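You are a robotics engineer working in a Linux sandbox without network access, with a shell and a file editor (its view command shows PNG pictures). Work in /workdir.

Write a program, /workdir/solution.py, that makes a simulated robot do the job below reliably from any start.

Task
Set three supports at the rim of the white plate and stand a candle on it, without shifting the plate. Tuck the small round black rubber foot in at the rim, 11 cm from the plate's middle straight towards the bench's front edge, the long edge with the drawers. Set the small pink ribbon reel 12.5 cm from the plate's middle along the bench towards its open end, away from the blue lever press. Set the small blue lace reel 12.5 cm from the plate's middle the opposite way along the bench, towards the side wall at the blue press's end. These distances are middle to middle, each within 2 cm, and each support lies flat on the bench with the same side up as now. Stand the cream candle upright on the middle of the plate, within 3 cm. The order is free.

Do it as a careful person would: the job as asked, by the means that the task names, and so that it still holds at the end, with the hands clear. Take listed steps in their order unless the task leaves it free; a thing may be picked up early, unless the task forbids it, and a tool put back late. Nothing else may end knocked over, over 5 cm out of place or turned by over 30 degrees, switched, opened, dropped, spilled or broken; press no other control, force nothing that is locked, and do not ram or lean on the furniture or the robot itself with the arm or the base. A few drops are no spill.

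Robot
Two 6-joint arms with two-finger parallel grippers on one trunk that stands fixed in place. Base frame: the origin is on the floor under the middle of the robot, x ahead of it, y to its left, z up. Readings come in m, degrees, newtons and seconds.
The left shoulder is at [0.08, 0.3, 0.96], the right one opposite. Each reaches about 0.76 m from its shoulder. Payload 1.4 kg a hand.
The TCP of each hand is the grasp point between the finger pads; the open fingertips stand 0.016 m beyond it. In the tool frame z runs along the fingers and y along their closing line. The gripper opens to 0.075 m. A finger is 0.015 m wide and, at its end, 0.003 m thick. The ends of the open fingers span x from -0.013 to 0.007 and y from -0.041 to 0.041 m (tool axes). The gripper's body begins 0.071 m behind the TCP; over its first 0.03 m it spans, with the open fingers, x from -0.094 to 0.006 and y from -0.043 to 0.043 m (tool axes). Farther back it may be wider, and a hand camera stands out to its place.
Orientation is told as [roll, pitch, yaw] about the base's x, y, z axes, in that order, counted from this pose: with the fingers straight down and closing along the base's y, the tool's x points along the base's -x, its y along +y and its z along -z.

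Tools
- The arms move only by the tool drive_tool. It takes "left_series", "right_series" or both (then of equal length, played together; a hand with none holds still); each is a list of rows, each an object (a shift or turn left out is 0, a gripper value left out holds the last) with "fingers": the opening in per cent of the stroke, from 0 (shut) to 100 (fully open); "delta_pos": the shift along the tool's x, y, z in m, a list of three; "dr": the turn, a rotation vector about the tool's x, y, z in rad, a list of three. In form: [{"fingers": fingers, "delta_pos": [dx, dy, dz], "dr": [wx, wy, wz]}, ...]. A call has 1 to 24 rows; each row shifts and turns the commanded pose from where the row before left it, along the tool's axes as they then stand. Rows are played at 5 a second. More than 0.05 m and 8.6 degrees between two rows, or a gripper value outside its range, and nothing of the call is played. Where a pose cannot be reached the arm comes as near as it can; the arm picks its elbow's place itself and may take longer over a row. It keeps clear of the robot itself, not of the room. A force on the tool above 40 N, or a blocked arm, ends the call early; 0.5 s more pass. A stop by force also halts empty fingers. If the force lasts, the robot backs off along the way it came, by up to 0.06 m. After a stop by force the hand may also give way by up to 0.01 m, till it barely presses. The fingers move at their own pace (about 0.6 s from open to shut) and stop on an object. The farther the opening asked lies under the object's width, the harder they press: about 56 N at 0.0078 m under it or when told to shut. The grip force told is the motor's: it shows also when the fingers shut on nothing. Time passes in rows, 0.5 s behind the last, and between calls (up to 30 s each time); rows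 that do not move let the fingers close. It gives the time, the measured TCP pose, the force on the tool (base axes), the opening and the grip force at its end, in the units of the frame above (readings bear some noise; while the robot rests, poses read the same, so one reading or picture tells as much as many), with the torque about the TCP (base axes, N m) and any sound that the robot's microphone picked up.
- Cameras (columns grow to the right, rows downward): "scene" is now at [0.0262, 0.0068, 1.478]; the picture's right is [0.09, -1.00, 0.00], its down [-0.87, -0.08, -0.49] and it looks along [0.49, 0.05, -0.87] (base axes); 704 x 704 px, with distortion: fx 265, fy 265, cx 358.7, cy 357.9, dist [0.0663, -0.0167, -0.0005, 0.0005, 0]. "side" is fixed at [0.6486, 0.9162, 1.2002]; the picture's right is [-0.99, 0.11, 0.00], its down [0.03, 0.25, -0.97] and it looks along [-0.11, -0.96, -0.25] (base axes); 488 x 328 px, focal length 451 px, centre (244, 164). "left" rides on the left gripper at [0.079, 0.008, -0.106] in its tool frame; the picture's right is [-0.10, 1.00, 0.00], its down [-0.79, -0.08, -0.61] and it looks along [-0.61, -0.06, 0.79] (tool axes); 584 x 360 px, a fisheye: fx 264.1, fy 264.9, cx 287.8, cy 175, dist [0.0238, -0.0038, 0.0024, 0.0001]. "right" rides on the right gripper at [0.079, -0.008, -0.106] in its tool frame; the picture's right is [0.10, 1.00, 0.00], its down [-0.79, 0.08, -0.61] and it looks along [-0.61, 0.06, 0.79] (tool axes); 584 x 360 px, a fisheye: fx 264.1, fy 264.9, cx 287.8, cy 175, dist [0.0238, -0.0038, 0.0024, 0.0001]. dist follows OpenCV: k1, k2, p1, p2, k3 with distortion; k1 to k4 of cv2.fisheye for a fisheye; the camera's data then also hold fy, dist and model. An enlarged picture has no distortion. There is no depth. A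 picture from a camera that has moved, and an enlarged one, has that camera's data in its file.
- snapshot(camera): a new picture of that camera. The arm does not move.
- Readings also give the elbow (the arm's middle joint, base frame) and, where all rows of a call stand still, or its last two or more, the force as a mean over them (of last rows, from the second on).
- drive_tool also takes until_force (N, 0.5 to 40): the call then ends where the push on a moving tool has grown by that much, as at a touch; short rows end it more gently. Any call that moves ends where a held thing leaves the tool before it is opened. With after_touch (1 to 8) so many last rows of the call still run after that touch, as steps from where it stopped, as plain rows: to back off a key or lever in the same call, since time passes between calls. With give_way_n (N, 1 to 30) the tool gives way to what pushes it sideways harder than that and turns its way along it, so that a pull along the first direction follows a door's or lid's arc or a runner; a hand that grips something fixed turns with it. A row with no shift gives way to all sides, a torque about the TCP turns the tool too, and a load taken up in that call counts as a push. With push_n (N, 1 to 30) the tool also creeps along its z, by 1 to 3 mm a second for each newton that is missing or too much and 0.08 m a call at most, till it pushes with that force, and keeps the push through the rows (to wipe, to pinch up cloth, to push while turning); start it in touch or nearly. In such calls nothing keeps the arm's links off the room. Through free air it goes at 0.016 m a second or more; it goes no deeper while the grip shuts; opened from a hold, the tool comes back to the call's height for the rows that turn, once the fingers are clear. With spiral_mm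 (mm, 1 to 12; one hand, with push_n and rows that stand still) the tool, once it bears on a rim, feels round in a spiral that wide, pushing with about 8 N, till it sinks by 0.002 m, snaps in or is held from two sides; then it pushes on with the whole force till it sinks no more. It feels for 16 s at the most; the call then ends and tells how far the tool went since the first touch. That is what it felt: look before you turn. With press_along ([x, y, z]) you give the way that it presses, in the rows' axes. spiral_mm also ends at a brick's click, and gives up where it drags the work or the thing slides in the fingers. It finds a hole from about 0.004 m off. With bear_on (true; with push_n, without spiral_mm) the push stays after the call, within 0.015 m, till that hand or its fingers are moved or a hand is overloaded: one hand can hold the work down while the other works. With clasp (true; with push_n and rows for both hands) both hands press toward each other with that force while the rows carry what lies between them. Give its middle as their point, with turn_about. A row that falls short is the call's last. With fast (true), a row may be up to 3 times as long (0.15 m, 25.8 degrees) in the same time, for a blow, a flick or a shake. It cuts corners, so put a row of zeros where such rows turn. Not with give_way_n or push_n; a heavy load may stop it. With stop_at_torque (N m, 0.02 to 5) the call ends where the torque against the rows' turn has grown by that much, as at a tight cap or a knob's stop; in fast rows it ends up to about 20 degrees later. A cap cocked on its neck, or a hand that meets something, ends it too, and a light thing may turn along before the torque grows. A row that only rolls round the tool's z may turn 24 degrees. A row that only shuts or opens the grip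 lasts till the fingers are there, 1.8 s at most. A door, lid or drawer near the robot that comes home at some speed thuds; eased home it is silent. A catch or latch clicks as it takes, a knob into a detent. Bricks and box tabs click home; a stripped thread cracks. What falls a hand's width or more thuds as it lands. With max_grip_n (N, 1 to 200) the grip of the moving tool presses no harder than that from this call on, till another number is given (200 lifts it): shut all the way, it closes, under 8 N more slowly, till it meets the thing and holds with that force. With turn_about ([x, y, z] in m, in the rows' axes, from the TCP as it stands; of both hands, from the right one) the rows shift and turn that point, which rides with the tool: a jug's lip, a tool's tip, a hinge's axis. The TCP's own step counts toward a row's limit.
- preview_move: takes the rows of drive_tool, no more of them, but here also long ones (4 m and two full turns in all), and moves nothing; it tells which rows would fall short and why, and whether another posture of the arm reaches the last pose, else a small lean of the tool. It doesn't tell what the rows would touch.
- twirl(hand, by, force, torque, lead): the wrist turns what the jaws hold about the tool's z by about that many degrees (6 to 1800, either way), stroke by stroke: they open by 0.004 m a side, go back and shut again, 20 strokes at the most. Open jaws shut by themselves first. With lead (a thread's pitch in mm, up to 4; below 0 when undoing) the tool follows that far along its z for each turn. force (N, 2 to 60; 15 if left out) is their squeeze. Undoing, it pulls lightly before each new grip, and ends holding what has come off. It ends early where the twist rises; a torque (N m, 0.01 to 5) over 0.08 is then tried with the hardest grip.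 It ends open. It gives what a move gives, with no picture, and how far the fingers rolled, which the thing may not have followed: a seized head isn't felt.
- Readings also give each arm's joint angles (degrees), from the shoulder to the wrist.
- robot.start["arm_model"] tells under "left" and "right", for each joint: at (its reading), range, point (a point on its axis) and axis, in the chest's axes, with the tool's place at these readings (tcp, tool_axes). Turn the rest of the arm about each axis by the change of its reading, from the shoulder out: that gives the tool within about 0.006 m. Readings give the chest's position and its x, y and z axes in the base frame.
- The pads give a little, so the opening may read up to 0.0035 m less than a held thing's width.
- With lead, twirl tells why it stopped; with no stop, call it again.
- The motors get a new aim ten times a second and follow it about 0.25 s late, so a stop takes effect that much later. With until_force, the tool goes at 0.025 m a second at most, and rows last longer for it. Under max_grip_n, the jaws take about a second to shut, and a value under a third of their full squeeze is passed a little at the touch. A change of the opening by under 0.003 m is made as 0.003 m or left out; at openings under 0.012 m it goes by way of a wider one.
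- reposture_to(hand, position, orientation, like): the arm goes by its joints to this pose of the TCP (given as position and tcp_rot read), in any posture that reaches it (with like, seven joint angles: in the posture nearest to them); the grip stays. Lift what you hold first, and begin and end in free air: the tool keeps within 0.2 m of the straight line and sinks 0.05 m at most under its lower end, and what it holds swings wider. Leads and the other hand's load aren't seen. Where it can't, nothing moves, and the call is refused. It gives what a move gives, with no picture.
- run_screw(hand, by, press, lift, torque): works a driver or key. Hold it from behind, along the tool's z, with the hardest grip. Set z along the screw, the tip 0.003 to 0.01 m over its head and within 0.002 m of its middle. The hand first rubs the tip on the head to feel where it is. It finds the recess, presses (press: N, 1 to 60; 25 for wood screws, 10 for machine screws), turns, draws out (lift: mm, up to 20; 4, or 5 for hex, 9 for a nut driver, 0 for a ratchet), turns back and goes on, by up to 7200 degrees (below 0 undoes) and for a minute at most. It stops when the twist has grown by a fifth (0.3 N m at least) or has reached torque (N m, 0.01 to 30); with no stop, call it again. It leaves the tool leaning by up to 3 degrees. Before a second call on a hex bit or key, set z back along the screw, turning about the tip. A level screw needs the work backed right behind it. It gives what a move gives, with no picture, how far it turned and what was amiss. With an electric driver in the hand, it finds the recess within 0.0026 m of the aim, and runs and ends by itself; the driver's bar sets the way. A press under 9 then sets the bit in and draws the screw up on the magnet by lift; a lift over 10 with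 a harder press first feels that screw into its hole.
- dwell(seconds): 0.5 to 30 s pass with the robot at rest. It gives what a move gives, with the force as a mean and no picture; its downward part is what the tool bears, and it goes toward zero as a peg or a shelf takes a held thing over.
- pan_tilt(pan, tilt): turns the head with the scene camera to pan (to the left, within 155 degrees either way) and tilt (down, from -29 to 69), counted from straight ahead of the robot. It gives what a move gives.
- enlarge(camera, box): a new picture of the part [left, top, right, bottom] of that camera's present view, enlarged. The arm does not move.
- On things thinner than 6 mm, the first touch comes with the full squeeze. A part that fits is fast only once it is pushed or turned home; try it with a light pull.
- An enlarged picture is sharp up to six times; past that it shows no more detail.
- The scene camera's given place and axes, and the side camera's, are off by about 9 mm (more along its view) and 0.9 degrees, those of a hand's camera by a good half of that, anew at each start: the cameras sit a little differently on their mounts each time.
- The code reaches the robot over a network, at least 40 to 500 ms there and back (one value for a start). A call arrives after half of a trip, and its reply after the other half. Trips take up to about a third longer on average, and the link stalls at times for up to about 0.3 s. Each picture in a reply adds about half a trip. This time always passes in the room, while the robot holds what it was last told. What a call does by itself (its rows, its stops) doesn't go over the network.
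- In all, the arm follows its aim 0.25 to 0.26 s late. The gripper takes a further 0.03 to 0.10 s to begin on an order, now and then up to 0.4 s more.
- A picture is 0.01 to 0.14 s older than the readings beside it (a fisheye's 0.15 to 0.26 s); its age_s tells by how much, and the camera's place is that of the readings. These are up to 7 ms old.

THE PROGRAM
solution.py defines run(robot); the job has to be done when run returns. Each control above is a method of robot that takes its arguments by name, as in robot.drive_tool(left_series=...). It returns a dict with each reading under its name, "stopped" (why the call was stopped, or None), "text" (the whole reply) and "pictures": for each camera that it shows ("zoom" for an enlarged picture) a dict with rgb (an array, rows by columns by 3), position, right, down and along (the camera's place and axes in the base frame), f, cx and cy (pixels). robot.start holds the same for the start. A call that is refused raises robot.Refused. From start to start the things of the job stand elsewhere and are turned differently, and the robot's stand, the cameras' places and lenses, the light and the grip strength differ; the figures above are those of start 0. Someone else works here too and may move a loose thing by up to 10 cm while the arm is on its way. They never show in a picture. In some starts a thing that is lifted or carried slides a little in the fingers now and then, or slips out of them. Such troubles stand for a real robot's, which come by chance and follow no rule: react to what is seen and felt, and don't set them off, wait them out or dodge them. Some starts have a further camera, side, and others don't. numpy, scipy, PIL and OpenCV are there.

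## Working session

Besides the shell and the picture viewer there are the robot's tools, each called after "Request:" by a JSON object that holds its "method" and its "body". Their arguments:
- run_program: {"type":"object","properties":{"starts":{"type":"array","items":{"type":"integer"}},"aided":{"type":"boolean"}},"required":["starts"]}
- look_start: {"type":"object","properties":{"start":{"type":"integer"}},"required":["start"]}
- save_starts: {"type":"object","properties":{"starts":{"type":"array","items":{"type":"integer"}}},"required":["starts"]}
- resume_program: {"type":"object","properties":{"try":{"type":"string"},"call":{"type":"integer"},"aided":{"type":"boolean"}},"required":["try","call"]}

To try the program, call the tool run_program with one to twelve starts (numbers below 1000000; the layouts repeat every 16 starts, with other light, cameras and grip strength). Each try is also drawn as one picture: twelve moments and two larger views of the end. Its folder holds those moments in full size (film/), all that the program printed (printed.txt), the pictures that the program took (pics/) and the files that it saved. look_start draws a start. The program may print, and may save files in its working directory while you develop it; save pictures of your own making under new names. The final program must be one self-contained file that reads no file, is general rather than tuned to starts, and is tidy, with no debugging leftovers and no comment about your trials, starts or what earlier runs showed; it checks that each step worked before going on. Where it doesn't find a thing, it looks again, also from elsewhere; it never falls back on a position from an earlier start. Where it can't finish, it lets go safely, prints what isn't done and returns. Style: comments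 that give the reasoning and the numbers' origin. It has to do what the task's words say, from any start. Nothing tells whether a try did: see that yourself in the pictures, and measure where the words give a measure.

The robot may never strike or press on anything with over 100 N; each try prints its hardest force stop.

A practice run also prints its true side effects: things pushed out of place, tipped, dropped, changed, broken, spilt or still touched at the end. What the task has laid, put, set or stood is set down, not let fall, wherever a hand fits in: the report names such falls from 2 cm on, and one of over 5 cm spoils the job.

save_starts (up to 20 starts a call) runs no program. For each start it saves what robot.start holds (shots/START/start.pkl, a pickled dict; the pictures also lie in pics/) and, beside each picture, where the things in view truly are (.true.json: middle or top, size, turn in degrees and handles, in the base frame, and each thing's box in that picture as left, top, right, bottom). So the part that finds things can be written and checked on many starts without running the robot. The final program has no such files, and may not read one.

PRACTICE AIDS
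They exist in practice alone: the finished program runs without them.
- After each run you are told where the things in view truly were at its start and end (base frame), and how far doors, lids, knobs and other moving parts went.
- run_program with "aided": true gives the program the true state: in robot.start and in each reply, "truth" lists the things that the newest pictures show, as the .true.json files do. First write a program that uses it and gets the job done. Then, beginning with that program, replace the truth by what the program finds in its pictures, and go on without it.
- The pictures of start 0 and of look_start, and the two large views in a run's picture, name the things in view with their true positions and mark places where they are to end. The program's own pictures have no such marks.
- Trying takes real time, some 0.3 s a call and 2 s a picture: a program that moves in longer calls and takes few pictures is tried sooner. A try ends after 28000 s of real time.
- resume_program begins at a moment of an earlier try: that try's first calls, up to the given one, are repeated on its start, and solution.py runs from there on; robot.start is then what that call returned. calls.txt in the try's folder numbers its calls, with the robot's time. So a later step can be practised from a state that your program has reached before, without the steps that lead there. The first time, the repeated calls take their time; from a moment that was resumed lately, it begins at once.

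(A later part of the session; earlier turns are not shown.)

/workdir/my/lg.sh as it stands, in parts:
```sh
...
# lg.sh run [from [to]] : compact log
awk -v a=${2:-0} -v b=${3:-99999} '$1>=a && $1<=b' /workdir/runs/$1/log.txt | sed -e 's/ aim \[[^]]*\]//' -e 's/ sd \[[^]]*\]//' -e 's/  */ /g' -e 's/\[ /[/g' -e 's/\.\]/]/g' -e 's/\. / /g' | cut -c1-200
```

Request:
{"method": "run_program", "body": {"starts": [28,29,30,31,32,33,34,35,36,37,38,39]}}

```text
start 28: the program ran to its end; ended at 322 s after 269 calls; force stops 0; side effects: none; picture: runs/015_start28/film.png
truly, at the start (base frame, m): rubber foot middle [0.547, -0.267, 0.864], turned 38.0 degrees; bench front edge top [0.505, -0.332, 0.86], turned -90.0 degrees; ribbon reel middle [0.55, 0.136, 0.87], turned 121.0 degrees; bench top top [0.905, -0.332, 0.86], turned -90.0 degrees; lace reel middle [0.483, -0.384, 0.87], turned -4.0 degrees; candle middle [0.547, 0.339, 0.91], turned -106.0 degrees; plate middle [0.666, -0.109, 0.872], turned -90.0 degrees; laundry soap bar middle [0.432, -0.47, 0.877], turned -90.0 degrees; middle bench drawer middle [0.572, -0.332, 0.722], slid to 0.0 (shut 0.0, open 0.328); left bench drawer middle [0.572, 0.174, 0.721], slid to 0.0 (shut 0.0, open 0.328); battery tester contact arm middle [0.49, -0.575, 0.956], turned to 95.0 degrees (shut 0.0, open 95.0); battery tester middle [0.475, -0.61, 0.902], turned -90.0 degrees; rechargeable battery middle [0.713, -0.406, 0.871], turned 17.0 degrees; battery tester test button middle [0.46, -0.63, 0.877], slid to -0.0 (shut 0.0, open 0.002); rechargeable battery middle [0.726, -0.448, 0.871], turned -76.0 degrees; rechargeable battery middle [0.708, -0.49, 0.871], turned -174.0 degrees
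truly, at the end (base frame, m): rubber foot middle [0.543, -0.109, 0.864], turned 32.0 degrees; bench front edge top [0.505, -0.332, 0.86], turned -90.0 degrees; ribbon reel middle [0.669, 0.029, 0.87], turned 115.0 degrees; bench top top [0.905, -0.332, 0.86], turned -90.0 degrees; lace reel middle [0.664, -0.241, 0.87], turned 68.0 degrees; candle middle [0.67, -0.106, 0.915], turned -168.0 degrees; plate middle [0.666, -0.109, 0.872], turned -90.0 degrees; battery tester contact arm middle [0.49, -0.575, 0.956], turned to 95.0 degrees (shut 0.0, open 95.0); battery tester test button middle [0.46, -0.63, 0.877], slid to -0.0 (shut 0.0, open 0.002); laundry soap bar middle [0.432, -0.47, 0.877], turned -90.0 degrees; battery tester middle [0.475, -0.61, 0.902], turned -90.0 degrees; checked tea towel middle [0.522, -0.852, 0.861], its own corners [[0.399, -0.726, 0.861], [0.395, -0.965, 0.861], [0.636, -0.972, 0.861], [0.641, -0.733, 0.861]], 100% lying open; rolled socks middle [0.686, -0.62, 0.883]
truly, parts that move: middle bench drawer slides from 0 (shut) to 328 (open) mm: 0 at the start, 0 to 0 on the way, 0 at the end; left bench drawer slides from 0 (shut) to 328 (open) mm: 0 at the start, 0 to 0 on the way, 0 at the end; battery tester contact arm turns from 0 (shut) to 95 (open) degrees: 95 at the start, 95 to 95 on the way, 95 at the end; battery tester test button slides from 0 (shut) to 2 (open) mm: -0 at the start, -0 to -0 on the way, -0 at the end; clothes peg jaw turns from 0 (shut) to 17 (open) degrees: -0 at the start, -0 to -0 on the way, -0 at the end; kitchen scale tare button slides from 0 (shut) to 2 (open) mm: -0 at the start, -0 to -0 on the way, -0 at the end; wind-up lantern power switch slides from 0 (shut) to 12 (open) mm: -0 at the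 start, -0 to -0 on the way, -0 at the end; clothes peg jaw turns from 0 (shut) to 17 (open) degrees: -0 at the start, -0 to -0 on the way, -0 at the end

start 29: the simulator could not run this start; take another

start 30: the program ran to its end; ended at 325 s after 255 calls; force stops 0; side effects: none; picture: runs/015_start30/film.png
truly, at the start (base frame, m): rubber foot middle [0.542, -0.352, 0.864], turned 88.0 degrees; bench front edge top [0.455, -0.332, 0.86], turned -90.0 degrees; ribbon reel middle [0.45, 0.26, 0.87], turned 111.0 degrees; bench top top [0.855, -0.332, 0.86], turned -90.0 degrees; lace reel middle [0.474, -0.325, 0.87], turned -117.0 degrees; candle middle [0.504, 0.433, 0.91], turned 147.0 degrees; plate middle [0.639, -0.007, 0.872], turned -90.0 degrees; laundry soap bar middle [0.41, -0.35, 0.877], turned -90.0 degrees; battery tester contact arm middle [0.468, -0.455, 0.956], turned to 95.0 degrees (shut 0.0, open 95.0); left bench drawer middle [0.522, 0.174, 0.721], slid to 0.0 (shut 0.0, open 0.328); battery tester test button middle [0.438, -0.51, 0.877], slid to -0.0 (shut 0.0, open 0.002); battery tester middle [0.453, -0.49, 0.902], turned -90.0 degrees; middle bench drawer middle [0.522, -0.332, 0.722], slid to 0.0 (shut 0.0, open 0.328); rechargeable battery middle [0.663, -0.406, 0.871], turned 17.0 degrees; rechargeable battery middle [0.676, -0.448, 0.871], turned -76.0 degrees; rechargeable battery middle [0.658, -0.49, 0.871], turned -174.0 degrees
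truly, at the end (base frame, m): rubber foot middle [0.516, -0.01, 0.864], turned 118.0 degrees; bench front edge top [0.455, -0.332, 0.86], turned -90.0 degrees; ribbon reel middle [0.637, 0.125, 0.87], turned 87.0 degrees; bench top top [0.855, -0.332, 0.86], turned -90.0 degrees; lace reel middle [0.639, -0.146, 0.87], turned 20.0 degrees; candle middle [0.64, -0.005, 0.915], turned 102.0 degrees; plate middle [0.639, -0.007, 0.872], turned -90.0 degrees; battery tester test button middle [0.438, -0.51, 0.877], slid to -0.0 (shut 0.0, open 0.002); battery tester contact arm middle [0.468, -0.455, 0.956], turned to 95.0 degrees (shut 0.0, open 95.0); battery tester middle [0.453, -0.49, 0.902], turned -90.0 degrees; laundry soap bar middle [0.406, -0.355, 0.877], turned -89.0 degrees; checked tea towel middle [0.472, -0.852, 0.861], its own corners [[0.349, -0.726, 0.861], [0.345, -0.965, 0.861], [0.586, -0.972, 0.861], [0.591, -0.733, 0.861]], 100% lying open; rolled socks middle [0.636, -0.62, 0.883]; rechargeable battery middle [0.658, -0.49, 0.871], turned -174.0 degrees
truly, parts that move: battery tester contact arm turns from 0 (shut) to 95 (open) degrees: 95 at the start, 95 to 95 on the way, 95 at the end; left bench drawer slides from 0 (shut) to 328 (open) mm: 0 at the start, 0 to 0 on the way, 0 at the end; battery tester test button slides from 0 (shut) to 2 (open) mm: -0 at the start, -0 to -0 on the way, -0 at the end; middle bench drawer slides from 0 (shut) to 328 (open) mm: 0 at the start, 0 to 0 on the way, 0 at the end; clothes peg jaw turns from 0 (shut) to 17 (open) degrees: -0 at the start, -0 to -0 on the way, -0 at the end; kitchen scale tare button slides from 0 (shut) to 2 (open) mm: -0 at the start, -0 to -0 on the way, -0 at the end; wind-up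 lantern power switch slides from 0 (shut) to 12 (open) mm: -0 at the start, -0 to -0 on the way, -0 at the end; clothes peg jaw turns from 0 (shut) to 17 (open) degrees: -0 at the start, -0 to -0 on the way, -0 at the end

start 31: the program ran to its end; ended at 304 s after 276 calls; force stops 0; side effects: none; picture: runs/015_start31/film.png
truly, at the start (base frame, m): rubber foot middle [0.537, -0.34, 0.864], turned -90.0 degrees; bench front edge top [0.455, -0.382, 0.86], turned -90.0 degrees; ribbon reel middle [0.481, 0.13, 0.87], turned -143.0 degrees; bench top top [0.855, -0.382, 0.86], turned -90.0 degrees; lace reel middle [0.371, -0.18, 0.87], turned -176.0 degrees; candle middle [0.548, 0.214, 0.91], turned -56.0 degrees; plate middle [0.633, -0.133, 0.872], turned -90.0 degrees; battery tester test button middle [0.438, -0.606, 0.877], slid to -0.0 (shut 0.0, open 0.002); battery tester middle [0.453, -0.586, 0.902], turned -90.0 degrees; laundry soap bar middle [0.41, -0.446, 0.877], turned -90.0 degrees; battery tester contact arm middle [0.468, -0.551, 0.956], turned to 95.0 degrees (shut 0.0, open 95.0); left bench drawer middle [0.522, 0.124, 0.721], slid to 0.0 (shut 0.0, open 0.328); middle bench drawer middle [0.522, -0.382, 0.722], slid to 0.0 (shut 0.0, open 0.328); rolled socks middle [0.636, -0.67, 0.883]; rechargeable battery middle [0.658, -0.54, 0.871], turned -174.0 degrees; checked tea towel middle [0.472, -0.902, 0.861], its own corners [[0.349, -0.776, 0.861], [0.345, -1.015, 0.861], [0.586, -1.022, 0.861], [0.591, -0.783, 0.861]], 100% lying open
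truly, at the end (base frame, m): rubber foot middle [0.516, -0.131, 0.864], turned -82.0 degrees; bench front edge top [0.455, -0.382, 0.86], turned -90.0 degrees; ribbon reel middle [0.631, 0.001, 0.87], turned -148.0 degrees; bench top top [0.855, -0.382, 0.86], turned -90.0 degrees; lace reel middle [0.627, -0.265, 0.87], turned 180.0 degrees; candle middle [0.635, -0.131, 0.915], turned -102.0 degrees; plate middle [0.633, -0.133, 0.872], turned -90.0 degrees; battery tester contact arm middle [0.468, -0.551, 0.956], turned to 95.0 degrees (shut 0.0, open 95.0); battery tester test button middle [0.438, -0.606, 0.877], slid to -0.0 (shut 0.0, open 0.002); battery tester middle [0.453, -0.586, 0.902], turned -90.0 degrees; laundry soap bar middle [0.41, -0.446, 0.877], turned -90.0 degrees; rolled socks middle [0.636, -0.67, 0.883]; rechargeable battery middle [0.658, -0.54, 0.871], turned -174.0 degrees; checked tea towel middle [0.472, -0.902, 0.861], its own corners [[0.349, -0.776, 0.861], [0.345, -1.015, 0.861], [0.586, -1.022, 0.861], [0.591, -0.783, 0.861]], 100% lying open; rechargeable battery middle [0.663, -0.456, 0.871], turned 17.0 degrees; rechargeable battery middle [0.676, -0.498, 0.871], turned -76.0 degrees
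truly, parts that move: battery tester test button slides from 0 (shut) to 2 (open) mm: -0 at the start, -0 to -0 on the way, -0 at the end; battery tester contact arm turns from 0 (shut) to 95 (open) degrees: 95 at the start, 95 to 95 on the way, 95 at the end; left bench drawer slides from 0 (shut) to 328 (open) mm: 0 at the start, 0 to 0 on the way, 0 at the end; middle bench drawer slides from 0 (shut) to 328 (open) mm: 0 at the start, 0 to 0 on the way, 0 at the end; kitchen scale tare button slides from 0 (shut) to 2 (open) mm: -0 at the start, -0 to -0 on the way, -0 at the end; wind-up lantern power switch slides from 0 (shut) to 12 (open) mm: -0 at the start, -0 to -0 on the way, -0 at the end; clothes peg jaw turns from 0 (shut) to 17 (open) degrees: -0 at the start, -0 to -0 on the way, -0 at the end
Setback: the ribbon reel is not where it was.

start 32: the program ran to its end; ended at 345 s after 243 calls; force stops 0; side effects: none; picture: runs/015_start32/film.png
truly, at the start (base frame, m): rubber foot middle [0.575, -0.382, 0.864], turned 122.0 degrees; bench front edge top [0.505, -0.282, 0.86], turned -90.0 degrees; ribbon reel middle [0.468, 0.344, 0.87], turned 111.0 degrees; bench top top [0.905, -0.282, 0.86], turned -90.0 degrees; lace reel middle [0.479, -0.097, 0.87], turned 155.0 degrees; candle middle [0.564, 0.415, 0.91], turned 48.0 degrees; plate middle [0.651, 0.044, 0.872], turned -90.0 degrees; battery tester middle [0.503, -0.499, 0.902], turned -90.0 degrees; battery tester contact arm middle [0.518, -0.464, 0.956], turned to 95.0 degrees (shut 0.0, open 95.0); laundry soap bar middle [0.46, -0.359, 0.877], turned -90.0 degrees; left bench drawer middle [0.572, 0.224, 0.721], slid to 0.0 (shut 0.0, open 0.328);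 checked tea towel middle [0.522, -0.802, 0.861], its own corners [[0.399, -0.676, 0.861], [0.395, -0.915, 0.861], [0.636, -0.922, 0.861], [0.641, -0.683, 0.861]], 100% lying open; rolled socks middle [0.686, -0.57, 0.883]; middle bench drawer middle [0.572, -0.282, 0.722], slid to 0.0 (shut 0.0, open 0.328); rechargeable battery middle [0.708, -0.44, 0.871], turned -174.0 degrees; right bench drawer middle [0.572, -0.789, 0.721], slid to 0.0 (shut 0.0, open 0.328)
truly, at the end (base frame, m): rubber foot middle [0.528, 0.041, 0.864], turned 160.0 degrees; bench front edge top [0.505, -0.282, 0.86], turned -90.0 degrees; ribbon reel middle [0.648, 0.181, 0.87], turned 50.0 degrees; bench top top [0.905, -0.282, 0.86], turned -90.0 degrees; lace reel middle [0.653, -0.091, 0.87], turned 165.0 degrees; candle middle [0.648, 0.048, 0.915], turned 12.0 degrees; plate middle [0.651, 0.044, 0.872], turned -90.0 degrees; battery tester test button middle [0.488, -0.519, 0.877], slid to -0.0 (shut 0.0, open 0.002); battery tester contact arm middle [0.518, -0.464, 0.956], turned to 95.0 degrees (shut 0.0, open 95.0); battery tester middle [0.503, -0.499, 0.902], turned -90.0 degrees; laundry soap bar middle [0.46, -0.359, 0.877], turned -90.0 degrees; checked tea towel middle [0.522, -0.802, 0.861], its own corners [[0.399, -0.676, 0.861], [0.395, -0.915, 0.861], [0.636, -0.922, 0.861], [0.641, -0.683, 0.861]], 100% lying open; curtain rings drawer middle [0.07, -0.984, 1.019], slid to 0.0 (shut 0.0, open 0.117); thimbles drawer middle [0.07, -0.984, 1.103], slid to 0.0 (shut 0.0, open 0.117)
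truly, parts that move: battery tester contact arm turns from 0 (shut) to 95 (open) degrees: 95 at the start, 95 to 95 on the way, 95 at the end; left bench drawer slides from 0 (shut) to 328 (open) mm: 0 at the start, 0 to 0 on the way, 0 at the end; middle bench drawer slides from 0 (shut) to 328 (open) mm: 0 at the start, 0 to 0 on the way, 0 at the end; right bench drawer slides from 0 (shut) to 328 (open) mm: 0 at the start, 0 to 0 on the way, 0 at the end; curtain rings drawer slides from 0 (shut) to 117 (open) mm: 0 at the start, 0 to 0 on the way, 0 at the end; thimbles drawer slides from 0 (shut) to 117 (open) mm: 0 at the start, 0 to 0 on the way, 0 at the end; battery tester test button slides from 0 (shut) to 2 (open) mm: -0 at the start, -0 to -0 on the way, -0 at the end; kitchen scale tare button slides from 0 (shut) to 2 (open) mm: -0 at the start, -0 to -0 on the way, -0 at the end

start 33: the program ran to its end; ended at 258 s after 243 calls; force stops 0; side effects: none; picture: runs/015_start33/film.png
truly, at the start (base frame, m): rubber foot middle [0.547, -0.262, 0.864], turned 175.0 degrees; bench front edge top [0.455, -0.332, 0.86], turned -90.0 degrees; ribbon reel middle [0.515, 0.384, 0.87], turned 44.0 degrees; bench top top [0.855, -0.332, 0.86], turned -90.0 degrees; lace reel middle [0.514, -0.215, 0.87], turned 44.0 degrees; candle middle [0.539, 0.259, 0.91], turned 32.0 degrees; plate middle [0.618, -0.012, 0.872], turned -90.0 degrees; laundry soap bar middle [0.41, -0.391, 0.877], turned -90.0 degrees; middle bench drawer middle [0.522, -0.332, 0.722], slid to 0.0 (shut 0.0, open 0.328); battery tester contact arm middle [0.468, -0.496, 0.956], turned to 95.0 degrees (shut 0.0, open 95.0); battery tester middle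 [0.453, -0.531, 0.902], turned -90.0 degrees; left bench drawer middle [0.522, 0.174, 0.721], slid to 0.0 (shut 0.0, open 0.328); battery tester test button middle [0.438, -0.551, 0.877], slid to -0.0 (shut 0.0, open 0.002); rechargeable battery middle [0.663, -0.406, 0.871], turned 17.0 degrees; rechargeable battery middle [0.702, -0.396, 0.871], turned 62.0 degrees; rechargeable battery middle [0.658, -0.49, 0.871], turned -174.0 degrees
truly, at the end (base frame, m): rubber foot middle [0.495, -0.013, 0.864], turned 173.0 degrees; bench front edge top [0.455, -0.332, 0.86], turned -90.0 degrees; ribbon reel middle [0.619, 0.121, 0.87], turned -34.0 degrees; bench top top [0.855, -0.332, 0.86], turned -90.0 degrees; lace reel middle [0.619, -0.148, 0.87], turned 104.0 degrees; candle middle [0.619, -0.012, 0.915], turned 7.0 degrees; plate middle [0.618, -0.012, 0.872], turned -90.0 degrees; battery tester contact arm middle [0.468, -0.496, 0.956], turned to 95.0 degrees (shut 0.0, open 95.0); battery tester test button middle [0.438, -0.551, 0.877], slid to -0.0 (shut 0.0, open 0.002); battery tester middle [0.453, -0.531, 0.902], turned -90.0 degrees; laundry soap bar middle [0.41, -0.391, 0.877], turned -90.0 degrees; checked tea towel middle [0.472, -0.852, 0.861], its own corners [[0.349, -0.726, 0.861], [0.345, -0.965, 0.861], [0.586, -0.972, 0.861], [0.591, -0.733, 0.861]], 100% lying open; rolled socks middle [0.636, -0.62, 0.883]; rechargeable battery middle [0.658, -0.49, 0.871], turned -174.0 degrees; press stud middle [0.64, -0.758, 0.866], turned -90.0 degrees; rechargeable battery middle [0.676, -0.448, 0.871], turned -76.0 degrees
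truly, parts that move: middle bench drawer slides from 0 (shut) to 328 (open) mm: 0 at the start, 0 to 0 on the way, 0 at the end; battery tester contact arm turns from 0 (shut) to 95 (open) degrees: 95 at the start, 95 to 95 on the way, 95 at the end; left bench drawer slides from 0 (shut) to 328 (open) mm: 0 at the start, 0 to 0 on the way, 0 at the end; battery tester test button slides from 0 (shut) to 2 (open) mm: -0 at the start, -0 to -0 on the way, -0 at the end; kitchen scale tare button slides from 0 (shut) to 2 (open) mm: -0 at the start, -0 to -0 on the way, -0 at the end; wind-up lantern power switch slides from 0 (shut) to 12 (open) mm: -0 at the start, -0 to -0 on the way, -0 at the end; clothes peg jaw turns from 0 (shut) to 17 (open) degrees: -0 at the start, -0 to -0 on the way, -0 at the end; battery charger power switch slides from 0 (shut) to 12 (open) mm: 0 at the start, 0 to 0 on the way, 0 at the end

start 34: the program ran to its end; ended at 333 s after 286 calls; force stops 0; side effects: none; picture: runs/015_start34/film.png
truly, at the start (base frame, m): rubber foot middle [0.547, -0.365, 0.864], turned 90.0 degrees; bench front edge top [0.505, -0.332, 0.86], turned -90.0 degrees; ribbon reel middle [0.442, 0.273, 0.87], turned 168.0 degrees; bench top top [0.905, -0.332, 0.86], turned -90.0 degrees; lace reel middle [0.407, -0.152, 0.87], turned 50.0 degrees; candle middle [0.493, 0.368, 0.91], turned -170.0 degrees; plate middle [0.665, -0.051, 0.872], turned -90.0 degrees; battery tester test button middle [0.488, -0.555, 0.877], slid to -0.0 (shut 0.0, open 0.002); battery tester middle [0.503, -0.535, 0.902], turned -90.0 degrees; laundry soap bar middle [0.46, -0.395, 0.877], turned -90.0 degrees; battery tester contact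 arm middle [0.518, -0.5, 0.956], turned to 95.0 degrees (shut 0.0, open 95.0); left bench drawer middle [0.572, 0.174, 0.721], slid to 0.0 (shut 0.0, open 0.328); middle bench drawer middle [0.572, -0.332, 0.722], slid to 0.0 (shut 0.0, open 0.328); rolled socks middle [0.686, -0.62, 0.883]; checked tea towel middle [0.522, -0.852, 0.861], its own corners [[0.399, -0.726, 0.861], [0.395, -0.965, 0.861], [0.636, -0.972, 0.861], [0.641, -0.733, 0.861]], 100% lying open; rechargeable battery middle [0.708, -0.49, 0.871], turned -174.0 degrees
truly, at the end (base frame, m): rubber foot middle [0.544, -0.05, 0.864], turned 149.0 degrees; bench front edge top [0.505, -0.332, 0.86], turned -90.0 degrees; ribbon reel middle [0.663, 0.083, 0.87], turned 163.0 degrees; bench top top [0.905, -0.332, 0.86], turned -90.0 degrees; lace reel middle [0.664, -0.187, 0.87], turned 92.0 degrees; candle middle [0.669, -0.05, 0.915], turned -178.0 degrees; plate middle [0.665, -0.051, 0.872], turned -90.0 degrees; battery tester contact arm middle [0.518, -0.5, 0.956], turned to 95.0 degrees (shut 0.0, open 95.0); battery tester test button middle [0.488, -0.555, 0.877], slid to -0.0 (shut 0.0, open 0.002); battery tester middle [0.503, -0.535, 0.902], turned -90.0 degrees; laundry soap bar middle [0.46, -0.395, 0.877], turned -90.0 degrees; checked tea towel middle [0.522, -0.852, 0.861], its own corners [[0.399, -0.726, 0.861], [0.395, -0.965, 0.861], [0.636, -0.972, 0.861], [0.641, -0.733, 0.861]], 100% lying open
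truly, parts that move: battery tester test button slides from 0 (shut) to 2 (open) mm: -0 at the start, -0 to -0 on the way, -0 at the end; battery tester contact arm turns from 0 (shut) to 95 (open) degrees: 95 at the start, 95 to 95 on the way, 95 at the end; left bench drawer slides from 0 (shut) to 328 (open) mm: 0 at the start, 0 to 0 on the way, 0 at the end; middle bench drawer slides from 0 (shut) to 328 (open) mm: 0 at the start, 0 to 0 on the way, 0 at the end; kitchen scale tare button slides from 0 (shut) to 2 (open) mm: -0 at the start, -0 to -0 on the way, -0 at the end; clothes peg jaw turns from 0 (shut) to 17 (open) degrees: -0 at the start, -0 to -0 on the way, -0 at the end; wind-up lantern power switch slides from 0 (shut) to 12 (open) mm: -0 at the start, -0 to -0 on the way, -0 at the end
Setback: the ribbon reel is not where it was.

start 35: the program ran to its end; ended at 315 s after 248 calls; force stops 0; side effects: none; picture: runs/015_start35/film.png
truly, at the start (base frame, m): rubber foot middle [0.564, -0.333, 0.864], turned 141.0 degrees; bench front edge top [0.505, -0.182, 0.86], turned -90.0 degrees; ribbon reel middle [0.412, 0.37, 0.87], turned -99.0 degrees; bench top top [0.905, -0.182, 0.86], turned -90.0 degrees; lace reel middle [0.495, -0.118, 0.87], turned 23.0 degrees; candle middle [0.484, 0.456, 0.91], turned 158.0 degrees; plate middle [0.677, 0.104, 0.872], turned -90.0 degrees; battery tester middle [0.503, -0.495, 0.902], turned -90.0 degrees; laundry soap bar middle [0.46, -0.355, 0.877], turned -90.0 degrees; battery tester contact arm middle [0.518, -0.46, 0.956], turned to 95.0 degrees (shut 0.0, open 95.0); left bench drawer middle [0.572, 0.324, 0.721], slid to 0.0 (shut 0.0, open 0.328); checked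 tea towel middle [0.522, -0.702, 0.861], its own corners [[0.399, -0.576, 0.861], [0.395, -0.815, 0.861], [0.636, -0.822, 0.861], [0.641, -0.583, 0.861]], 100% lying open; rolled socks middle [0.686, -0.47, 0.883]; right bench drawer middle [0.572, -0.689, 0.721], slid to 0.0 (shut 0.0, open 0.328); press stud middle [0.69, -0.608, 0.866], turned -90.0 degrees; rechargeable battery middle [0.708, -0.34, 0.871], turned -174.0 degrees
truly, at the end (base frame, m): rubber foot middle [0.553, 0.101, 0.864], turned -154.0 degrees; bench front edge top [0.505, -0.182, 0.86], turned -90.0 degrees; ribbon reel middle [0.68, 0.241, 0.87], turned -90.0 degrees; bench top top [0.905, -0.182, 0.86], turned -90.0 degrees; lace reel middle [0.681, -0.031, 0.87], turned 24.0 degrees; candle middle [0.678, 0.107, 0.915], turned 131.0 degrees; plate middle [0.677, 0.104, 0.872], turned -90.0 degrees; battery tester test button middle [0.488, -0.515, 0.877], slid to -0.0 (shut 0.0, open 0.002); battery tester contact arm middle [0.518, -0.46, 0.956], turned to 95.0 degrees (shut 0.0, open 95.0); battery tester middle [0.503, -0.495, 0.902], turned -90.0 degrees; curtain rings drawer middle [0.07, -0.884, 1.019], slid to 0.0 (shut 0.0, open 0.117); thimbles drawer middle [0.07, -0.884, 1.103], slid to 0.0 (shut 0.0, open 0.117); laundry soap bar middle [0.46, -0.355, 0.877], turned -90.0 degrees; checked tea towel middle [0.522, -0.702, 0.861], its own corners [[0.399, -0.576, 0.861], [0.395, -0.815, 0.861], [0.636, -0.822, 0.861], [0.641, -0.583, 0.861]], 100% lying open; grey thread drawer middle [0.07, -0.884, 1.187], slid to 0.0 (shut 0.0, open 0.117); toggles drawer middle [-0.03, -0.884, 1.019], slid to 0.0 (shut 0.0, open 0.117)
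truly, parts that move: battery tester contact arm turns from 0 (shut) to 95 (open) degrees: 95 at the start, 95 to 95 on the way, 95 at the end; left bench drawer slides from 0 (shut) to 328 (open) mm: 0 at the start, 0 to 0 on the way, 0 at the end; right bench drawer slides from 0 (shut) to 328 (open) mm: 0 at the start, 0 to 0 on the way, 0 at the end; curtain rings drawer slides from 0 (shut) to 117 (open) mm: 0 at the start, 0 to 0 on the way, 0 at the end; grey thread drawer slides from 0 (shut) to 117 (open) mm: 0 at the start, 0 to 0 on the way, 0 at the end; toggles drawer slides from 0 (shut) to 117 (open) mm: 0 at the start, 0 to 0 on the way, 0 at the end; white buttons drawer slides from 0 (shut) to 117 (open) mm: 0 at the start, 0 to 0 on the way, 0 at the end; chalk drawer slides from 0 (shut) to 117 (open) mm: 0 at the start, 0 to 0 on the way, 0 at the end

start 36: the simulator could not run this start; take another

start 37: the program ran to its end; ended at 289 s after 243 calls; force stops 0; side effects: none; picture: runs/015_start37/film.png
truly, at the start (base frame, m): rubber foot middle [0.496, -0.344, 0.864], turned 171.0 degrees; bench front edge top [0.405, -0.382, 0.86], turned -90.0 degrees; ribbon reel middle [0.423, 0.363, 0.87], turned 116.0 degrees; bench top top [0.805, -0.382, 0.86], turned -90.0 degrees; lace reel middle [0.442, -0.255, 0.87], turned 144.0 degrees; candle middle [0.448, 0.219, 0.91], turned -68.0 degrees; plate middle [0.548, -0.012, 0.872], turned -90.0 degrees; laundry soap bar middle [0.36, -0.43, 0.877], turned -90.0 degrees; battery tester middle [0.403, -0.57, 0.902], turned -90.0 degrees; battery tester contact arm middle [0.418, -0.535, 0.956], turned to 95.0 degrees (shut 0.0, open 95.0); middle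 bench drawer middle [0.472, -0.382, 0.722], slid to 0.0 (shut 0.0, open 0.328); left bench drawer middle [0.472, 0.124, 0.721], slid to 0.0 (shut 0.0, open 0.328); rechargeable battery middle [0.613, -0.456, 0.871], turned 17.0 degrees; rechargeable battery middle [0.608, -0.54, 0.871], turned -174.0 degrees; rechargeable battery middle [0.626, -0.498, 0.871], turned -76.0 degrees; battery tray middle [0.64, -0.5, 0.87], turned -90.0 degrees
truly, at the end (base frame, m): rubber foot middle [0.428, -0.013, 0.864], turned 177.0 degrees; bench front edge top [0.405, -0.382, 0.86], turned -90.0 degrees; ribbon reel middle [0.545, 0.119, 0.87], turned 36.0 degrees; bench top top [0.805, -0.382, 0.86], turned -90.0 degrees; lace reel middle [0.549, -0.144, 0.87], turned -150.0 degrees; candle middle [0.546, -0.012, 0.915], turned -79.0 degrees; plate middle [0.548, -0.012, 0.872], turned -90.0 degrees; battery tester contact arm middle [0.418, -0.535, 0.956], turned to 95.0 degrees (shut 0.0, open 95.0); battery tester test button middle [0.388, -0.59, 0.877], slid to -0.0 (shut 0.0, open 0.002); battery tester middle [0.403, -0.57, 0.902], turned -90.0 degrees; laundry soap bar middle [0.36, -0.43, 0.877], turned -90.0 degrees; rolled socks middle [0.586, -0.67, 0.883]; rechargeable battery middle [0.608, -0.54, 0.871], turned -174.0 degrees; rechargeable battery middle [0.613, -0.456, 0.871], turned 17.0 degrees; rechargeable battery middle [0.626, -0.498, 0.871], turned -76.0 degrees; rechargeable battery middle [0.642, -0.542, 0.871], turned 135.0 degrees
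truly, parts that move: battery tester contact arm turns from 0 (shut) to 95 (open) degrees: 95 at the start, 95 to 95 on the way, 95 at the end; middle bench drawer slides from 0 (shut) to 328 (open) mm: 0 at the start, 0 to 0 on the way, 0 at the end; left bench drawer slides from 0 (shut) to 328 (open) mm: 0 at the start, 0 to 0 on the way, 0 at the end; battery tester test button slides from 0 (shut) to 2 (open) mm: -0 at the start, -0 to -0 on the way, -0 at the end; clothes peg jaw turns from 0 (shut) to 17 (open) degrees: -0 at the start, -0 to -0 on the way, -0 at the end; kitchen scale tare button slides from 0 (shut) to 2 (open) mm: -0 at the start, -0 to -0 on the way, -0 at the end; wind-up lantern power switch slides from 0 (shut) to 12 (open) mm: -0 at the start, -0 to -0 on the way, -0 at the end; battery charger power switch slides from 0 (shut) to 12 (open) mm: 0 at the start, 0 to 0 on the way, 0 at the end

start 38: the simulator could not run this start; take another

start 39: the program ran to its end; ended at 329 s after 255 calls; force stops 0; side effects: none; picture: runs/015_start39/film.png
truly, at the start (base frame, m): rubber foot middle [0.452, -0.438, 0.864], turned 14.0 degrees; bench front edge top [0.405, -0.332, 0.86], turned -90.0 degrees; ribbon reel middle [0.412, 0.099, 0.87], turned 108.0 degrees; bench top top [0.805, -0.332, 0.86], turned -90.0 degrees; lace reel middle [0.447, -0.34, 0.87], turned 92.0 degrees; candle middle [0.481, 0.255, 0.91], turned 64.0 degrees; plate middle [0.558, -0.176, 0.872], turned -90.0 degrees; laundry soap bar middle [0.36, -0.505, 0.877], turned -90.0 degrees; battery tester middle [0.403, -0.645, 0.902], turned -90.0 degrees; battery tester contact arm middle [0.418, -0.61, 0.956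], turned to 95.0 degrees (shut 0.0, open 95.0); left bench drawer middle [0.472, 0.174, 0.721], slid to 0.0 (shut 0.0, open 0.328); checked tea towel middle [0.422, -0.852, 0.861], its own corners [[0.299, -0.726, 0.861], [0.295, -0.965, 0.861], [0.536, -0.972, 0.861], [0.541, -0.733, 0.861]], 100% lying open; rolled socks middle [0.586, -0.62, 0.883]; rechargeable battery middle [0.608, -0.49, 0.871], turned -174.0 degrees; right bench drawer middle [0.472, -0.839, 0.721], slid to 0.0 (shut 0.0, open 0.328); middle bench drawer middle [0.472, -0.332, 0.722], slid to 0.0 (shut 0.0, open 0.328)
truly, at the end (base frame, m): rubber foot middle [0.438, -0.175, 0.864], turned 46.0 degrees; bench front edge top [0.405, -0.332, 0.86], turned -90.0 degrees; ribbon reel middle [0.558, -0.047, 0.87], turned 87.0 degrees; bench top top [0.805, -0.332, 0.86], turned -90.0 degrees; lace reel middle [0.554, -0.307, 0.87], turned 163.0 degrees; candle middle [0.563, -0.175, 0.915], turned 29.0 degrees; plate middle [0.558, -0.176, 0.872], turned -90.0 degrees; battery tester contact arm middle [0.418, -0.61, 0.956], turned to 95.0 degrees (shut 0.0, open 95.0); laundry soap bar middle [0.36, -0.505, 0.877], turned -90.0 degrees; battery tester middle [0.403, -0.645, 0.902], turned -90.0 degrees; battery tester test button middle [0.388, -0.665, 0.877], slid to -0.0 (shut 0.0, open 0.002); rolled socks middle [0.586, -0.62, 0.883]; checked tea towel middle [0.422, -0.852, 0.861], its own corners [[0.299, -0.726, 0.861], [0.295, -0.965, 0.861], [0.536, -0.972, 0.861], [0.541, -0.733, 0.861]], 100% lying open; rechargeable battery middle [0.608, -0.49, 0.871], turned -174.0 degrees; press stud middle [0.59, -0.758, 0.866], turned -90.0 degrees; rechargeable battery middle [0.626, -0.448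, 0.871], turned -76.0 degrees
truly, parts that move: battery tester contact arm turns from 0 (shut) to 95 (open) degrees: 95 at the start, 95 to 95 on the way, 95 at the end; left bench drawer slides from 0 (shut) to 328 (open) mm: 0 at the start, 0 to 0 on the way, 0 at the end; right bench drawer slides from 0 (shut) to 328 (open) mm: 0 at the start, 0 to 0 on the way, 0 at the end; middle bench drawer slides from 0 (shut) to 328 (open) mm: 0 at the start, 0 to 0 on the way, 0 at the end; battery tester test button slides from 0 (shut) to 2 (open) mm: -0 at the start, -0 to -0 on the way, -0 at the end; kitchen scale tare button slides from 0 (shut) to 2 (open) mm: -0 at the start, -0 to -0 on the way, -0 at the end; clothes peg jaw turns from 0 (shut) to 17 (open) degrees: -0 at the start, -0 to -0 on the way, -0 at the end; clothes peg jaw turns from 0 (shut) to 17 (open) degrees: -0 at the start, -0 to -0 on the way, -0 at the end
```

```bash
cd /workdir && ls runs | grep 015 && for s in 28 30 31 32 33 34 35 37 39; do echo "== $s"; grep -E 'PLAN|ROUTE|DOWN|SLID|PRINT|!!| NO |False.*miss' runs/015_start$s/log.txt | sed -e 's/np.float64//g; s/array//g' | cut -c1-130; grep SURVEY runs/015_start$s/log.txt | tail -1; done
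```

```text
015_start28
015_start30
015_start31
015_start32
015_start33
015_start34
015_start35
015_start37
015_start39
== 28
  54.9 PLAN candle 5.7 left ('pick 0.5', ([29., 71.]), 0.075) ('end 3.6', (-34.0))  0.1s
  85.9  ROUTE hold [76.4 -0.  29.4] end [0. 0. 0.] [-34.  71.] h 0.040 len 0.46/0.46 7
  88.4   #67 insp seen 0.57 agree 1.00 d [4.  1.9 0.3] [-0.4 -2.7  1.1] SLID
  88.4  ROUTE hold [74.6 -0.3 33.5] end [0. 0. 0.] [-34.  71.] h 0.040 len 0.46/0.46 7
  93.3   #73 insp seen 0.56 agree 0.95 d [-7.9 -0.9 -3.6] [-0.1 -2.1  0.3] SLID
  93.3  ROUTE hold [80.6  1.4 27.3] end [-5.   3.3  0. ] [-34.  71.] h 0.040 len 0.39/0.38 5
  97.2   #78 insp seen 0.55 agree 0.96 d [-3.5  1.4 -2. ] [-0.2 -2.9  0.7] SLID
  97.2  ROUTE hold [83.5  3.1 24.8] end [-5.   3.3  0. ] [-34.  71.] h 0.040 len 0.29/0.29 5
 100.6   #83 insp seen 0.57 agree 0.98 d [ 9.6 -4.3  5.2] [ 0.2 -2.4 -0.7] SLID
 100.6  ROUTE hold [75.4 -0.5 32.4] end [0. 0. 0.] [-34.  71.] h 0.040 len 0.22/0.22 5
 115.3  DOWN cost 2.2 open 0.075 hold [75.4 -0.5 32.4]
 143.7 PLAN ribbon reel 12.3 left ('pick 0.3', ([-18.,  47.]), 0.059) ('end 11.6', (-32.0))  0.2s
 173.0  ROUTE hold [ 9.1 -0.  16.2] end [-0.1 12.   0. ] [-24.  47.] h 0.020 len 0.15/0.15 3
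 179.5  DOWN cost 12.4 open 0.039 hold [ 9.1 -0.  16.2]
 200.2 PLAN lace reel 9.1 right ('pick 0.5', ([-27.,  47.]), 0.059) ('end 8.2', (46.0))  0.2s
 224.6  ROUTE hold [12.7 -0.  18.5] end [ 0.1 -9.5  0. ] [46. 47.] h 0.020 len 0.22/0.22 5
 236.4  DOWN cost 9.4 open 0.039 hold [12.7 -0.  18.5]
 258.0 PLAN rubber foot 7.7 right ('pick 0.0', ([ 4., 41.]), 0.049) ('end 7.6', (-2.0))  0.4s
 285.3  ROUTE hold [ 9.   0.  16.5] end [-12.   -0.1   0. ] [-2. 41.] h 0.020 len 0.18/0.16 3
 293.5  DOWN cost 9.5 open 0.038 hold [ 9.   0.  16.5]
 320.1 #269 SURVEY [ 659. -103.] ang 0.5 cand [3. 3.] ribb [ 2. 13.] lace [-0. -7.] rubb [-13.  -0.]
== 30
  55.9 PLAN candle 0.5 left ('pick 0.0', ([18., 59.]), 0.075) ('end 0.0', (-27.0))  0.1s
  85.5  ROUTE hold [62.7 -0.  40.2] end [0. 0. 0.] [-27.  59.] h 0.040 len 0.46/0.46 7
 105.7  DOWN cost 0.5 open 0.075 hold [62.7 -0.  40.2]
 129.8 PLAN ribbon reel 8.7 left ('pick 0.5', ([-20.,  47.]), 0.059) ('end 7.8', (-48.0))  0.2s
 156.9  ROUTE hold [11.7 -0.  17.3] end [-0.1  9.5  0. ] [-48.  47.] h 0.020 len 0.22/0.22 5
 169.3  DOWN cost 9.0 open 0.039 hold [11.7 -0.  17.3]
 193.0 PLAN lace reel 17.3 right ('pick 11.2', ([-74.,  50.]), 0.043) ('end 5.5', (65.0))  0.2s
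 220.6  ROUTE hold [ 9.8  0.  16. ] end [ 0. -4.  0.] [65. 50.] h 0.030 len 0.24/0.24 5
 236.4  DOWN cost 7.5 open 0.048 hold [ 9.8  0.  16. ]
 256.9 PLAN rubber foot 8.0 right ('pick 0.4', ([-29.,  41.]), 0.049) ('end 7.5', (2.0))  0.3s
 285.8  ROUTE hold [11.4 -0.  16.8] end [-12.   -0.1   0. ] [ 2. 41.] h 0.020 len 0.35/0.34 5
 298.3  DOWN cost 11.0 open 0.038 hold [11.4 -0.  16.8]
 322.9 #255 SURVEY [630.   5.] ang 0.5 cand [1. 2.] ribb [-2.  7.] lace [ -0. -13.] rubb [-12.  -3.]
== 31
  50.7 PLAN candle 2.9 left ('pick 0.3', ([ 7., 71.]), 0.075) ('end 0.8', (-38.0))  0.2s
  78.0  ROUTE hold [78.5  0.  29.1] end [0. 0. 0.] [-38.  71.] h 0.040 len 0.36/0.36 5
  90.4  DOWN cost 1.8 open 0.075 hold [78.5  0.  29.1]
 110.7 PLAN ribbon reel 9.2 left ('pick 0.3', ([-22.,  47.]), 0.059) ('end 8.5', (-44.0))  0.3s
 126.4   #110 see ribbon reel NO score -0.30
 126.4 PRINT Setback: the ribbon reel is not where it was.
 136.5 PLAN ribbon reel 9.8 left ('pick 0.6', ([-37.,  47.]), 0.059) ('end 8.9', (-45.0))  0.3s
 162.8  ROUTE hold [ 9.4 -0.  17.9] end [-0.1  9.5  0. ] [-45.  47.] h 0.020 len 0.24/0.24 5
 172.1  DOWN cost 8.6 open 0.039 hold [ 9.4 -0.  17.9]
 194.1 PLAN lace reel 8.2 right ('pick 0.8', ([58., 44.]), 0.059) ('end 7.2', (53.0))  0.3s
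 217.6  ROUTE hold [ 7.5 -0.  16.8] end [ 0.1 -7.   0. ] [53. 44.] h 0.020 len 0.28/0.28 5
 227.1  DOWN cost 7.1 open 0.039 hold [ 7.5 -0.  16.8]
 246.7 PLAN rubber foot 7.0 right ('pick 0.0', ([-4., 41.]), 0.049) ('end 6.9', (-0.0))  0.3s
 272.0  ROUTE hold [ 6.5 -0.  15.8] end [-9.5 -0.1  0. ] [-0. 41.] h 0.020 len 0.23/0.21 5
 281.1  DOWN cost 7.2 open 0.038 hold [ 6.5 -0.  15.8]
 302.8 #276 SURVEY [ 584. -119.] ang 0.5 cand [2. 2.] ribb [-1.  8.] lace [-5. -7.] rubb [-4.  1.]
== 32
  62.6 PLAN candle 0.2 left ('pick 0.0', ([14., 53.]), 0.075) ('end 0.0', (-23.0))  0.1s
  90.3  ROUTE hold [56.3 -0.  45.5] end [0. 0. 0.] [-23.  53.] h 0.040 len 0.38/0.38 5
 108.3  DOWN cost 0.0 open 0.075 hold [56.3 -0.  45.5]
 131.3 PLAN ribbon reel 7.9 left ('pick 0.1', ([15., 44.]), 0.059) ('end 7.6', (-51.0))  0.2s
 163.4  ROUTE hold [11.3 -0.  17.3] end [0.  9.5 0. ] [-51.  44.] h 0.020 len 0.24/0.24 5
 176.0  DOWN cost 9.1 open 0.039 hold [11.3 -0.  17.3]
 196.6 PLAN lace reel 9.4 right ('pick 0.3', ([26., 47.]), 0.059) ('end 8.7', (44.0))  0.3s
 230.2  ROUTE hold [ 8.6  0.  17. ] end [ 0.  -9.5  0. ] [36. 47.] h 0.020 len 0.17/0.17 3
 238.2  DOWN cost 9.2 open 0.039 hold [ 8.6  0.  17. ]
 263.7 PLAN rubber foot 9.7 right ('pick 0.8', ([-40.,  41.]), 0.049) ('end 8.8', (5.0))  0.2s
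 297.0  ROUTE hold [ 7.   0.  15.7] end [-12.   0.   0.] [-3. 41.] h 0.020 len 0.44/0.43 7
 316.0  DOWN cost 9.8 open 0.038 hold [ 7.   0.  15.7]
 342.3 #243 SURVEY [655.  53.] ang -0.0 cand [-2.  4.] ribb [-3. 12.] lace [ 2. -9.] rubb [-11.  -4.]
== 33
  48.4 PLAN candle 0.2 left ('pick 0.0', ([-5., 53.]), 0.075) ('end 0.0', (-31.0))  0.2s
  69.8  ROUTE hold [54.4 -0.  45.5] end [0. 0. 0.] [-31.  53.] h 0.040 len 0.28/0.28 5
  80.1  DOWN cost 0.0 open 0.075 hold [54.4 -0.  45.5]
 100.9 PLAN ribbon reel 4.6 left ('pick 0.0', ([11., 44.]), 0.059) ('end 4.4', (-67.0))  0.2s
 124.5  ROUTE hold [11.5 -0.  17.6] end [0.1 7.  0. ] [-67.  45.] h 0.020 len 0.27/0.27 5
 134.2  DOWN cost 5.6 open 0.048 hold [11.5 -0.  17.6]
 152.2 PLAN lace reel 5.3 right ('pick 0.3', ([-4., 44.]), 0.059) ('end 4.8', (65.0))  0.3s
 175.6  ROUTE hold [11.   0.  17.4] end [-0.1 -7.   0. ] [57. 44.] h 0.020 len 0.12/0.12 3
 182.5  DOWN cost 7.5 open 0.039 hold [11.   0.  17.4]
 201.5 PLAN rubber foot 8.7 right ('pick 0.0', ([ 5., 41.]), 0.049) ('end 8.6', (4.0))  0.5s
 227.9  ROUTE hold [ 7.7  0.  15.9] end [-12.    0.1   0. ] [ 4. 41.] h 0.020 len 0.27/0.26 5
 237.5  DOWN cost 9.9 open 0.038 hold [ 7.7  0.  15.9]
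 257.1 #243 SURVEY [586. -11.] ang -0.5 cand [1. 0.] ribb [1. 8.] lace [  1. -10.] rubb [-11.  -2.]
== 34
  53.7 PLAN candle 2.1 left ('pick 0.5', ([-24.,  68.]), 0.075) ('end 0.3', (-31.0))  0.2s
  82.3  ROUTE hold [74.3 -0.  33.3] end [0. 0. 0.] [-31.  68.] h 0.040 len 0.45/0.45 7
 100.2  DOWN cost 0.7 open 0.075 hold [74.3 -0.  33.3]
 123.4 PLAN ribbon reel 10.6 left ('pick 0.7', ([-29.,  47.]), 0.059) ('end 9.6', (-37.0))  0.2s
 139.8   #116 see ribbon reel NO score -1.00
 139.8 PRINT Setback: the ribbon reel is not where it was.
 150.6 PLAN ribbon reel 10.6 left ('pick 0.3', ([-2., 47.]), 0.059) ('end 9.9', (-12.0))  0.2s
 180.0  ROUTE hold [10.1 -0.  17.1] end [-0.2  9.5  0. ] [-12.  47.] h 0.020 len 0.25/0.25 5
 190.1  DOWN cost 9.8 open 0.039 hold [10.1 -0.  17.1]
 210.7 PLAN lace reel 9.8 right ('pick 0.8', ([-2., 47.]), 0.059) ('end 8.6', (42.0))  0.3s
 237.0  ROUTE hold [10.3 -0.  18.3] end [ 0.2 -9.5  0. ] [42. 47.] h 0.020 len 0.26/0.26 5
 247.9  DOWN cost 8.8 open 0.039 hold [10.3 -0.  18.3]
 266.7 PLAN rubber foot 9.5 right ('pick 2.0', ([-57.,  41.]), 0.049) ('end 7.4', (3.0))  0.3s
 296.1  ROUTE hold [ 6.9 -0.  16.1] end [-9.5 -0.2  0. ] [ 3. 41.] h 0.020 len 0.32/0.31 5
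 308.7  DOWN cost 7.8 open 0.038 hold [ 6.9 -0.  16.1]
 332.0 #286 SURVEY [657. -56.] ang 1.0 cand [4. 1.] ribb [-2. 10.] lace [  0. -11.] rubb [-10.   1.]
== 35
  55.9 PLAN candle 0.3 left ('pick 0.1', ([11., 53.]), 0.075) ('end 0.1', (-17.0))  0.2s
  79.2  ROUTE hold [57.   0.  44.8] end [0. 0. 0.] [-17.  53.] h 0.040 len 0.40/0.40 5
  94.9  DOWN cost 0.1 open 0.075 hold [57.   0.  44.8]
 116.5 PLAN ribbon reel 10.6 left ('pick 0.5', ([-22.,  41.]), 0.059) ('end 10.0', (-13.0))  0.2s
 142.5  ROUTE hold [ 8.2  0.  17.5] end [ 0. 12.  0.] [-13.  41.] h 0.020 len 0.29/0.29 5
 154.4  DOWN cost 10.3 open 0.039 hold [ 8.2  0.  17.5]
 174.3 PLAN lace reel 16.6 right ('pick 3.5', ([22., 50.]), 0.059) ('end 12.6', (23.0))  0.2s
 201.6  ROUTE hold [14.2  0.  16.3] end [  0. -12.   0.] [23. 51.] h 0.020 len 0.20/0.20 3
 210.1  DOWN cost 13.1 open 0.039 hold [14.2  0.  16.3]
 233.6 PLAN rubber foot 15.1 right ('pick 2.0', ([-59.,  47.]), 0.049) ('end 12.7', (6.0))  0.2s
 266.4  ROUTE hold [ 7.2  0.  15.3] end [-12.   0.   0.] [ 6. 47.] h 0.020 len 0.44/0.44 7
 285.9  DOWN cost 12.3 open 0.038 hold [ 7.2  0.  15.3]
 313.6 #248 SURVEY [705. 108.] ang -0.0 cand [1. 3.] ribb [ 2. 12.] lace [ 5. -9.] rubb [-16.  -3.]
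== 37
  52.5 PLAN candle 0.1 left ('pick 0.1', ([-22.,  41.]), 0.075) ('end 0.0', (-35.0))  0.4s
  75.7  ROUTE hold [44.5  0.  55.1] end [0. 0. 0.] [-35.  41.] h 0.040 len 0.25/0.25 5
  81.2   #66 insp seen 0.70 agree 1.00 d [ 1.2 -0.4 -7.6] [-0.  -0.8  0. ] SLID
  81.2  ROUTE hold [48.6  0.2 61.6] end [0. 0. 0.] [-35.  41.] h 0.040 len 0.19/0.19 3
  88.4  DOWN cost 0.0 open 0.075 hold [48.6  0.2 61.6]
 108.6 PLAN ribbon reel 3.1 left ('pick 0.1', ([ 0., 35.]), 0.059) ('end 3.0', (-79.0))  0.3s
 135.3  ROUTE hold [ 6.9  0.  18.2] end [0.1 4.  0. ] [-79.  35.] h 0.020 len 0.26/0.26 5
 146.3  DOWN cost 3.0 open 0.048 hold [ 6.9  0.  18.2]
 169.0 PLAN lace reel 3.1 right ('pick 0.0', ([ 5., 38.]), 0.059) ('end 3.0', (73.0))  0.5s
 197.1  ROUTE hold [ 6.7 -0.  18.5] end [-0.1 -4.   0. ] [73. 38.] h 0.020 len 0.15/0.15 3
 205.1  DOWN cost 2.9 open 0.048 hold [ 6.7 -0.  18.5]
 226.8 PLAN rubber foot 7.4 right ('pick 0.0', ([-8., 41.]), 0.049) ('end 7.3', (-2.0))  0.4s
 252.3  ROUTE hold [ 9.9  0.  16.1] end [-12.    0.3   0. ] [-1. 41.] h 0.020 len 0.35/0.34 5
 265.5  DOWN cost 10.0 open 0.038 hold [ 9.9  0.  16.1]
 287.1 #243 SURVEY [530. -26.] ang -1.5 cand [-3. -1.] ribb [-2.  6.] lace [ 1. -7.] rubb [-8. -2.]
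== 39
  58.9 PLAN candle 1.4 right ('pick 0.1', ([45., 68.]), 0.075) ('end 0.0', (13.0))  0.3s
  88.4  ROUTE hold [61.   0.  31.1] end [0. 0. 0.] [13. 67.] h 0.040 len 0.44/0.44 7
 107.3   #82 insp seen 0.68 agree 1.00 d [ 1.9  0.2 -3.6] [ 0.1  0.1 -0.3] SLID
 107.3  ROUTE hold [63.6 -0.4 34.1] end [0. 0. 0.] [13. 67.] h 0.040 len 0.07/0.07 3
 114.1  DOWN cost 0.1 open 0.075 hold [63.6 -0.4 34.1]
 141.0 PLAN ribbon reel 3.1 left ('pick 0.6', ([-56.,  47.]), 0.059) ('end 2.1', (-76.0))  0.7s
 168.6  ROUTE hold [10.5  0.  16.9] end [0. 4. 0.] [-76.  47.] h 0.020 len 0.20/0.20 3
 176.3  DOWN cost 2.4 open 0.048 hold [10.5  0.  16.9]
 199.5 PLAN lace reel 6.4 right ('pick 0.0', ([-8., 38.]), 0.059) ('end 6.4', (62.0))  0.4s
 227.8  ROUTE hold [ 9.6 -0.  17.5] end [-0.1 -7.   0. ] [62. 38.] h 0.020 len 0.11/0.11 3
 236.9  DOWN cost 7.6 open 0.039 hold [ 9.6 -0.  17.5]
 262.6 PLAN rubber foot 7.3 right ('pick 0.1', ([-30.,  41.]), 0.049) ('end 7.1', (2.0))  0.3s
 292.9  ROUTE hold [ 6.7  0.  16.7] end [-9.5  0.   0. ] [ 2. 41.] h 0.020 len 0.28/0.26 5
 303.9  DOWN cost 7.1 open 0.038 hold [ 6.7  0.  16.7]
 327.0 #255 SURVEY [ 541. -185.] ang -0.0 cand [4. 1.] ribb [1. 4.] lace [-4. -7.] rubb [-9.  1.]
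```

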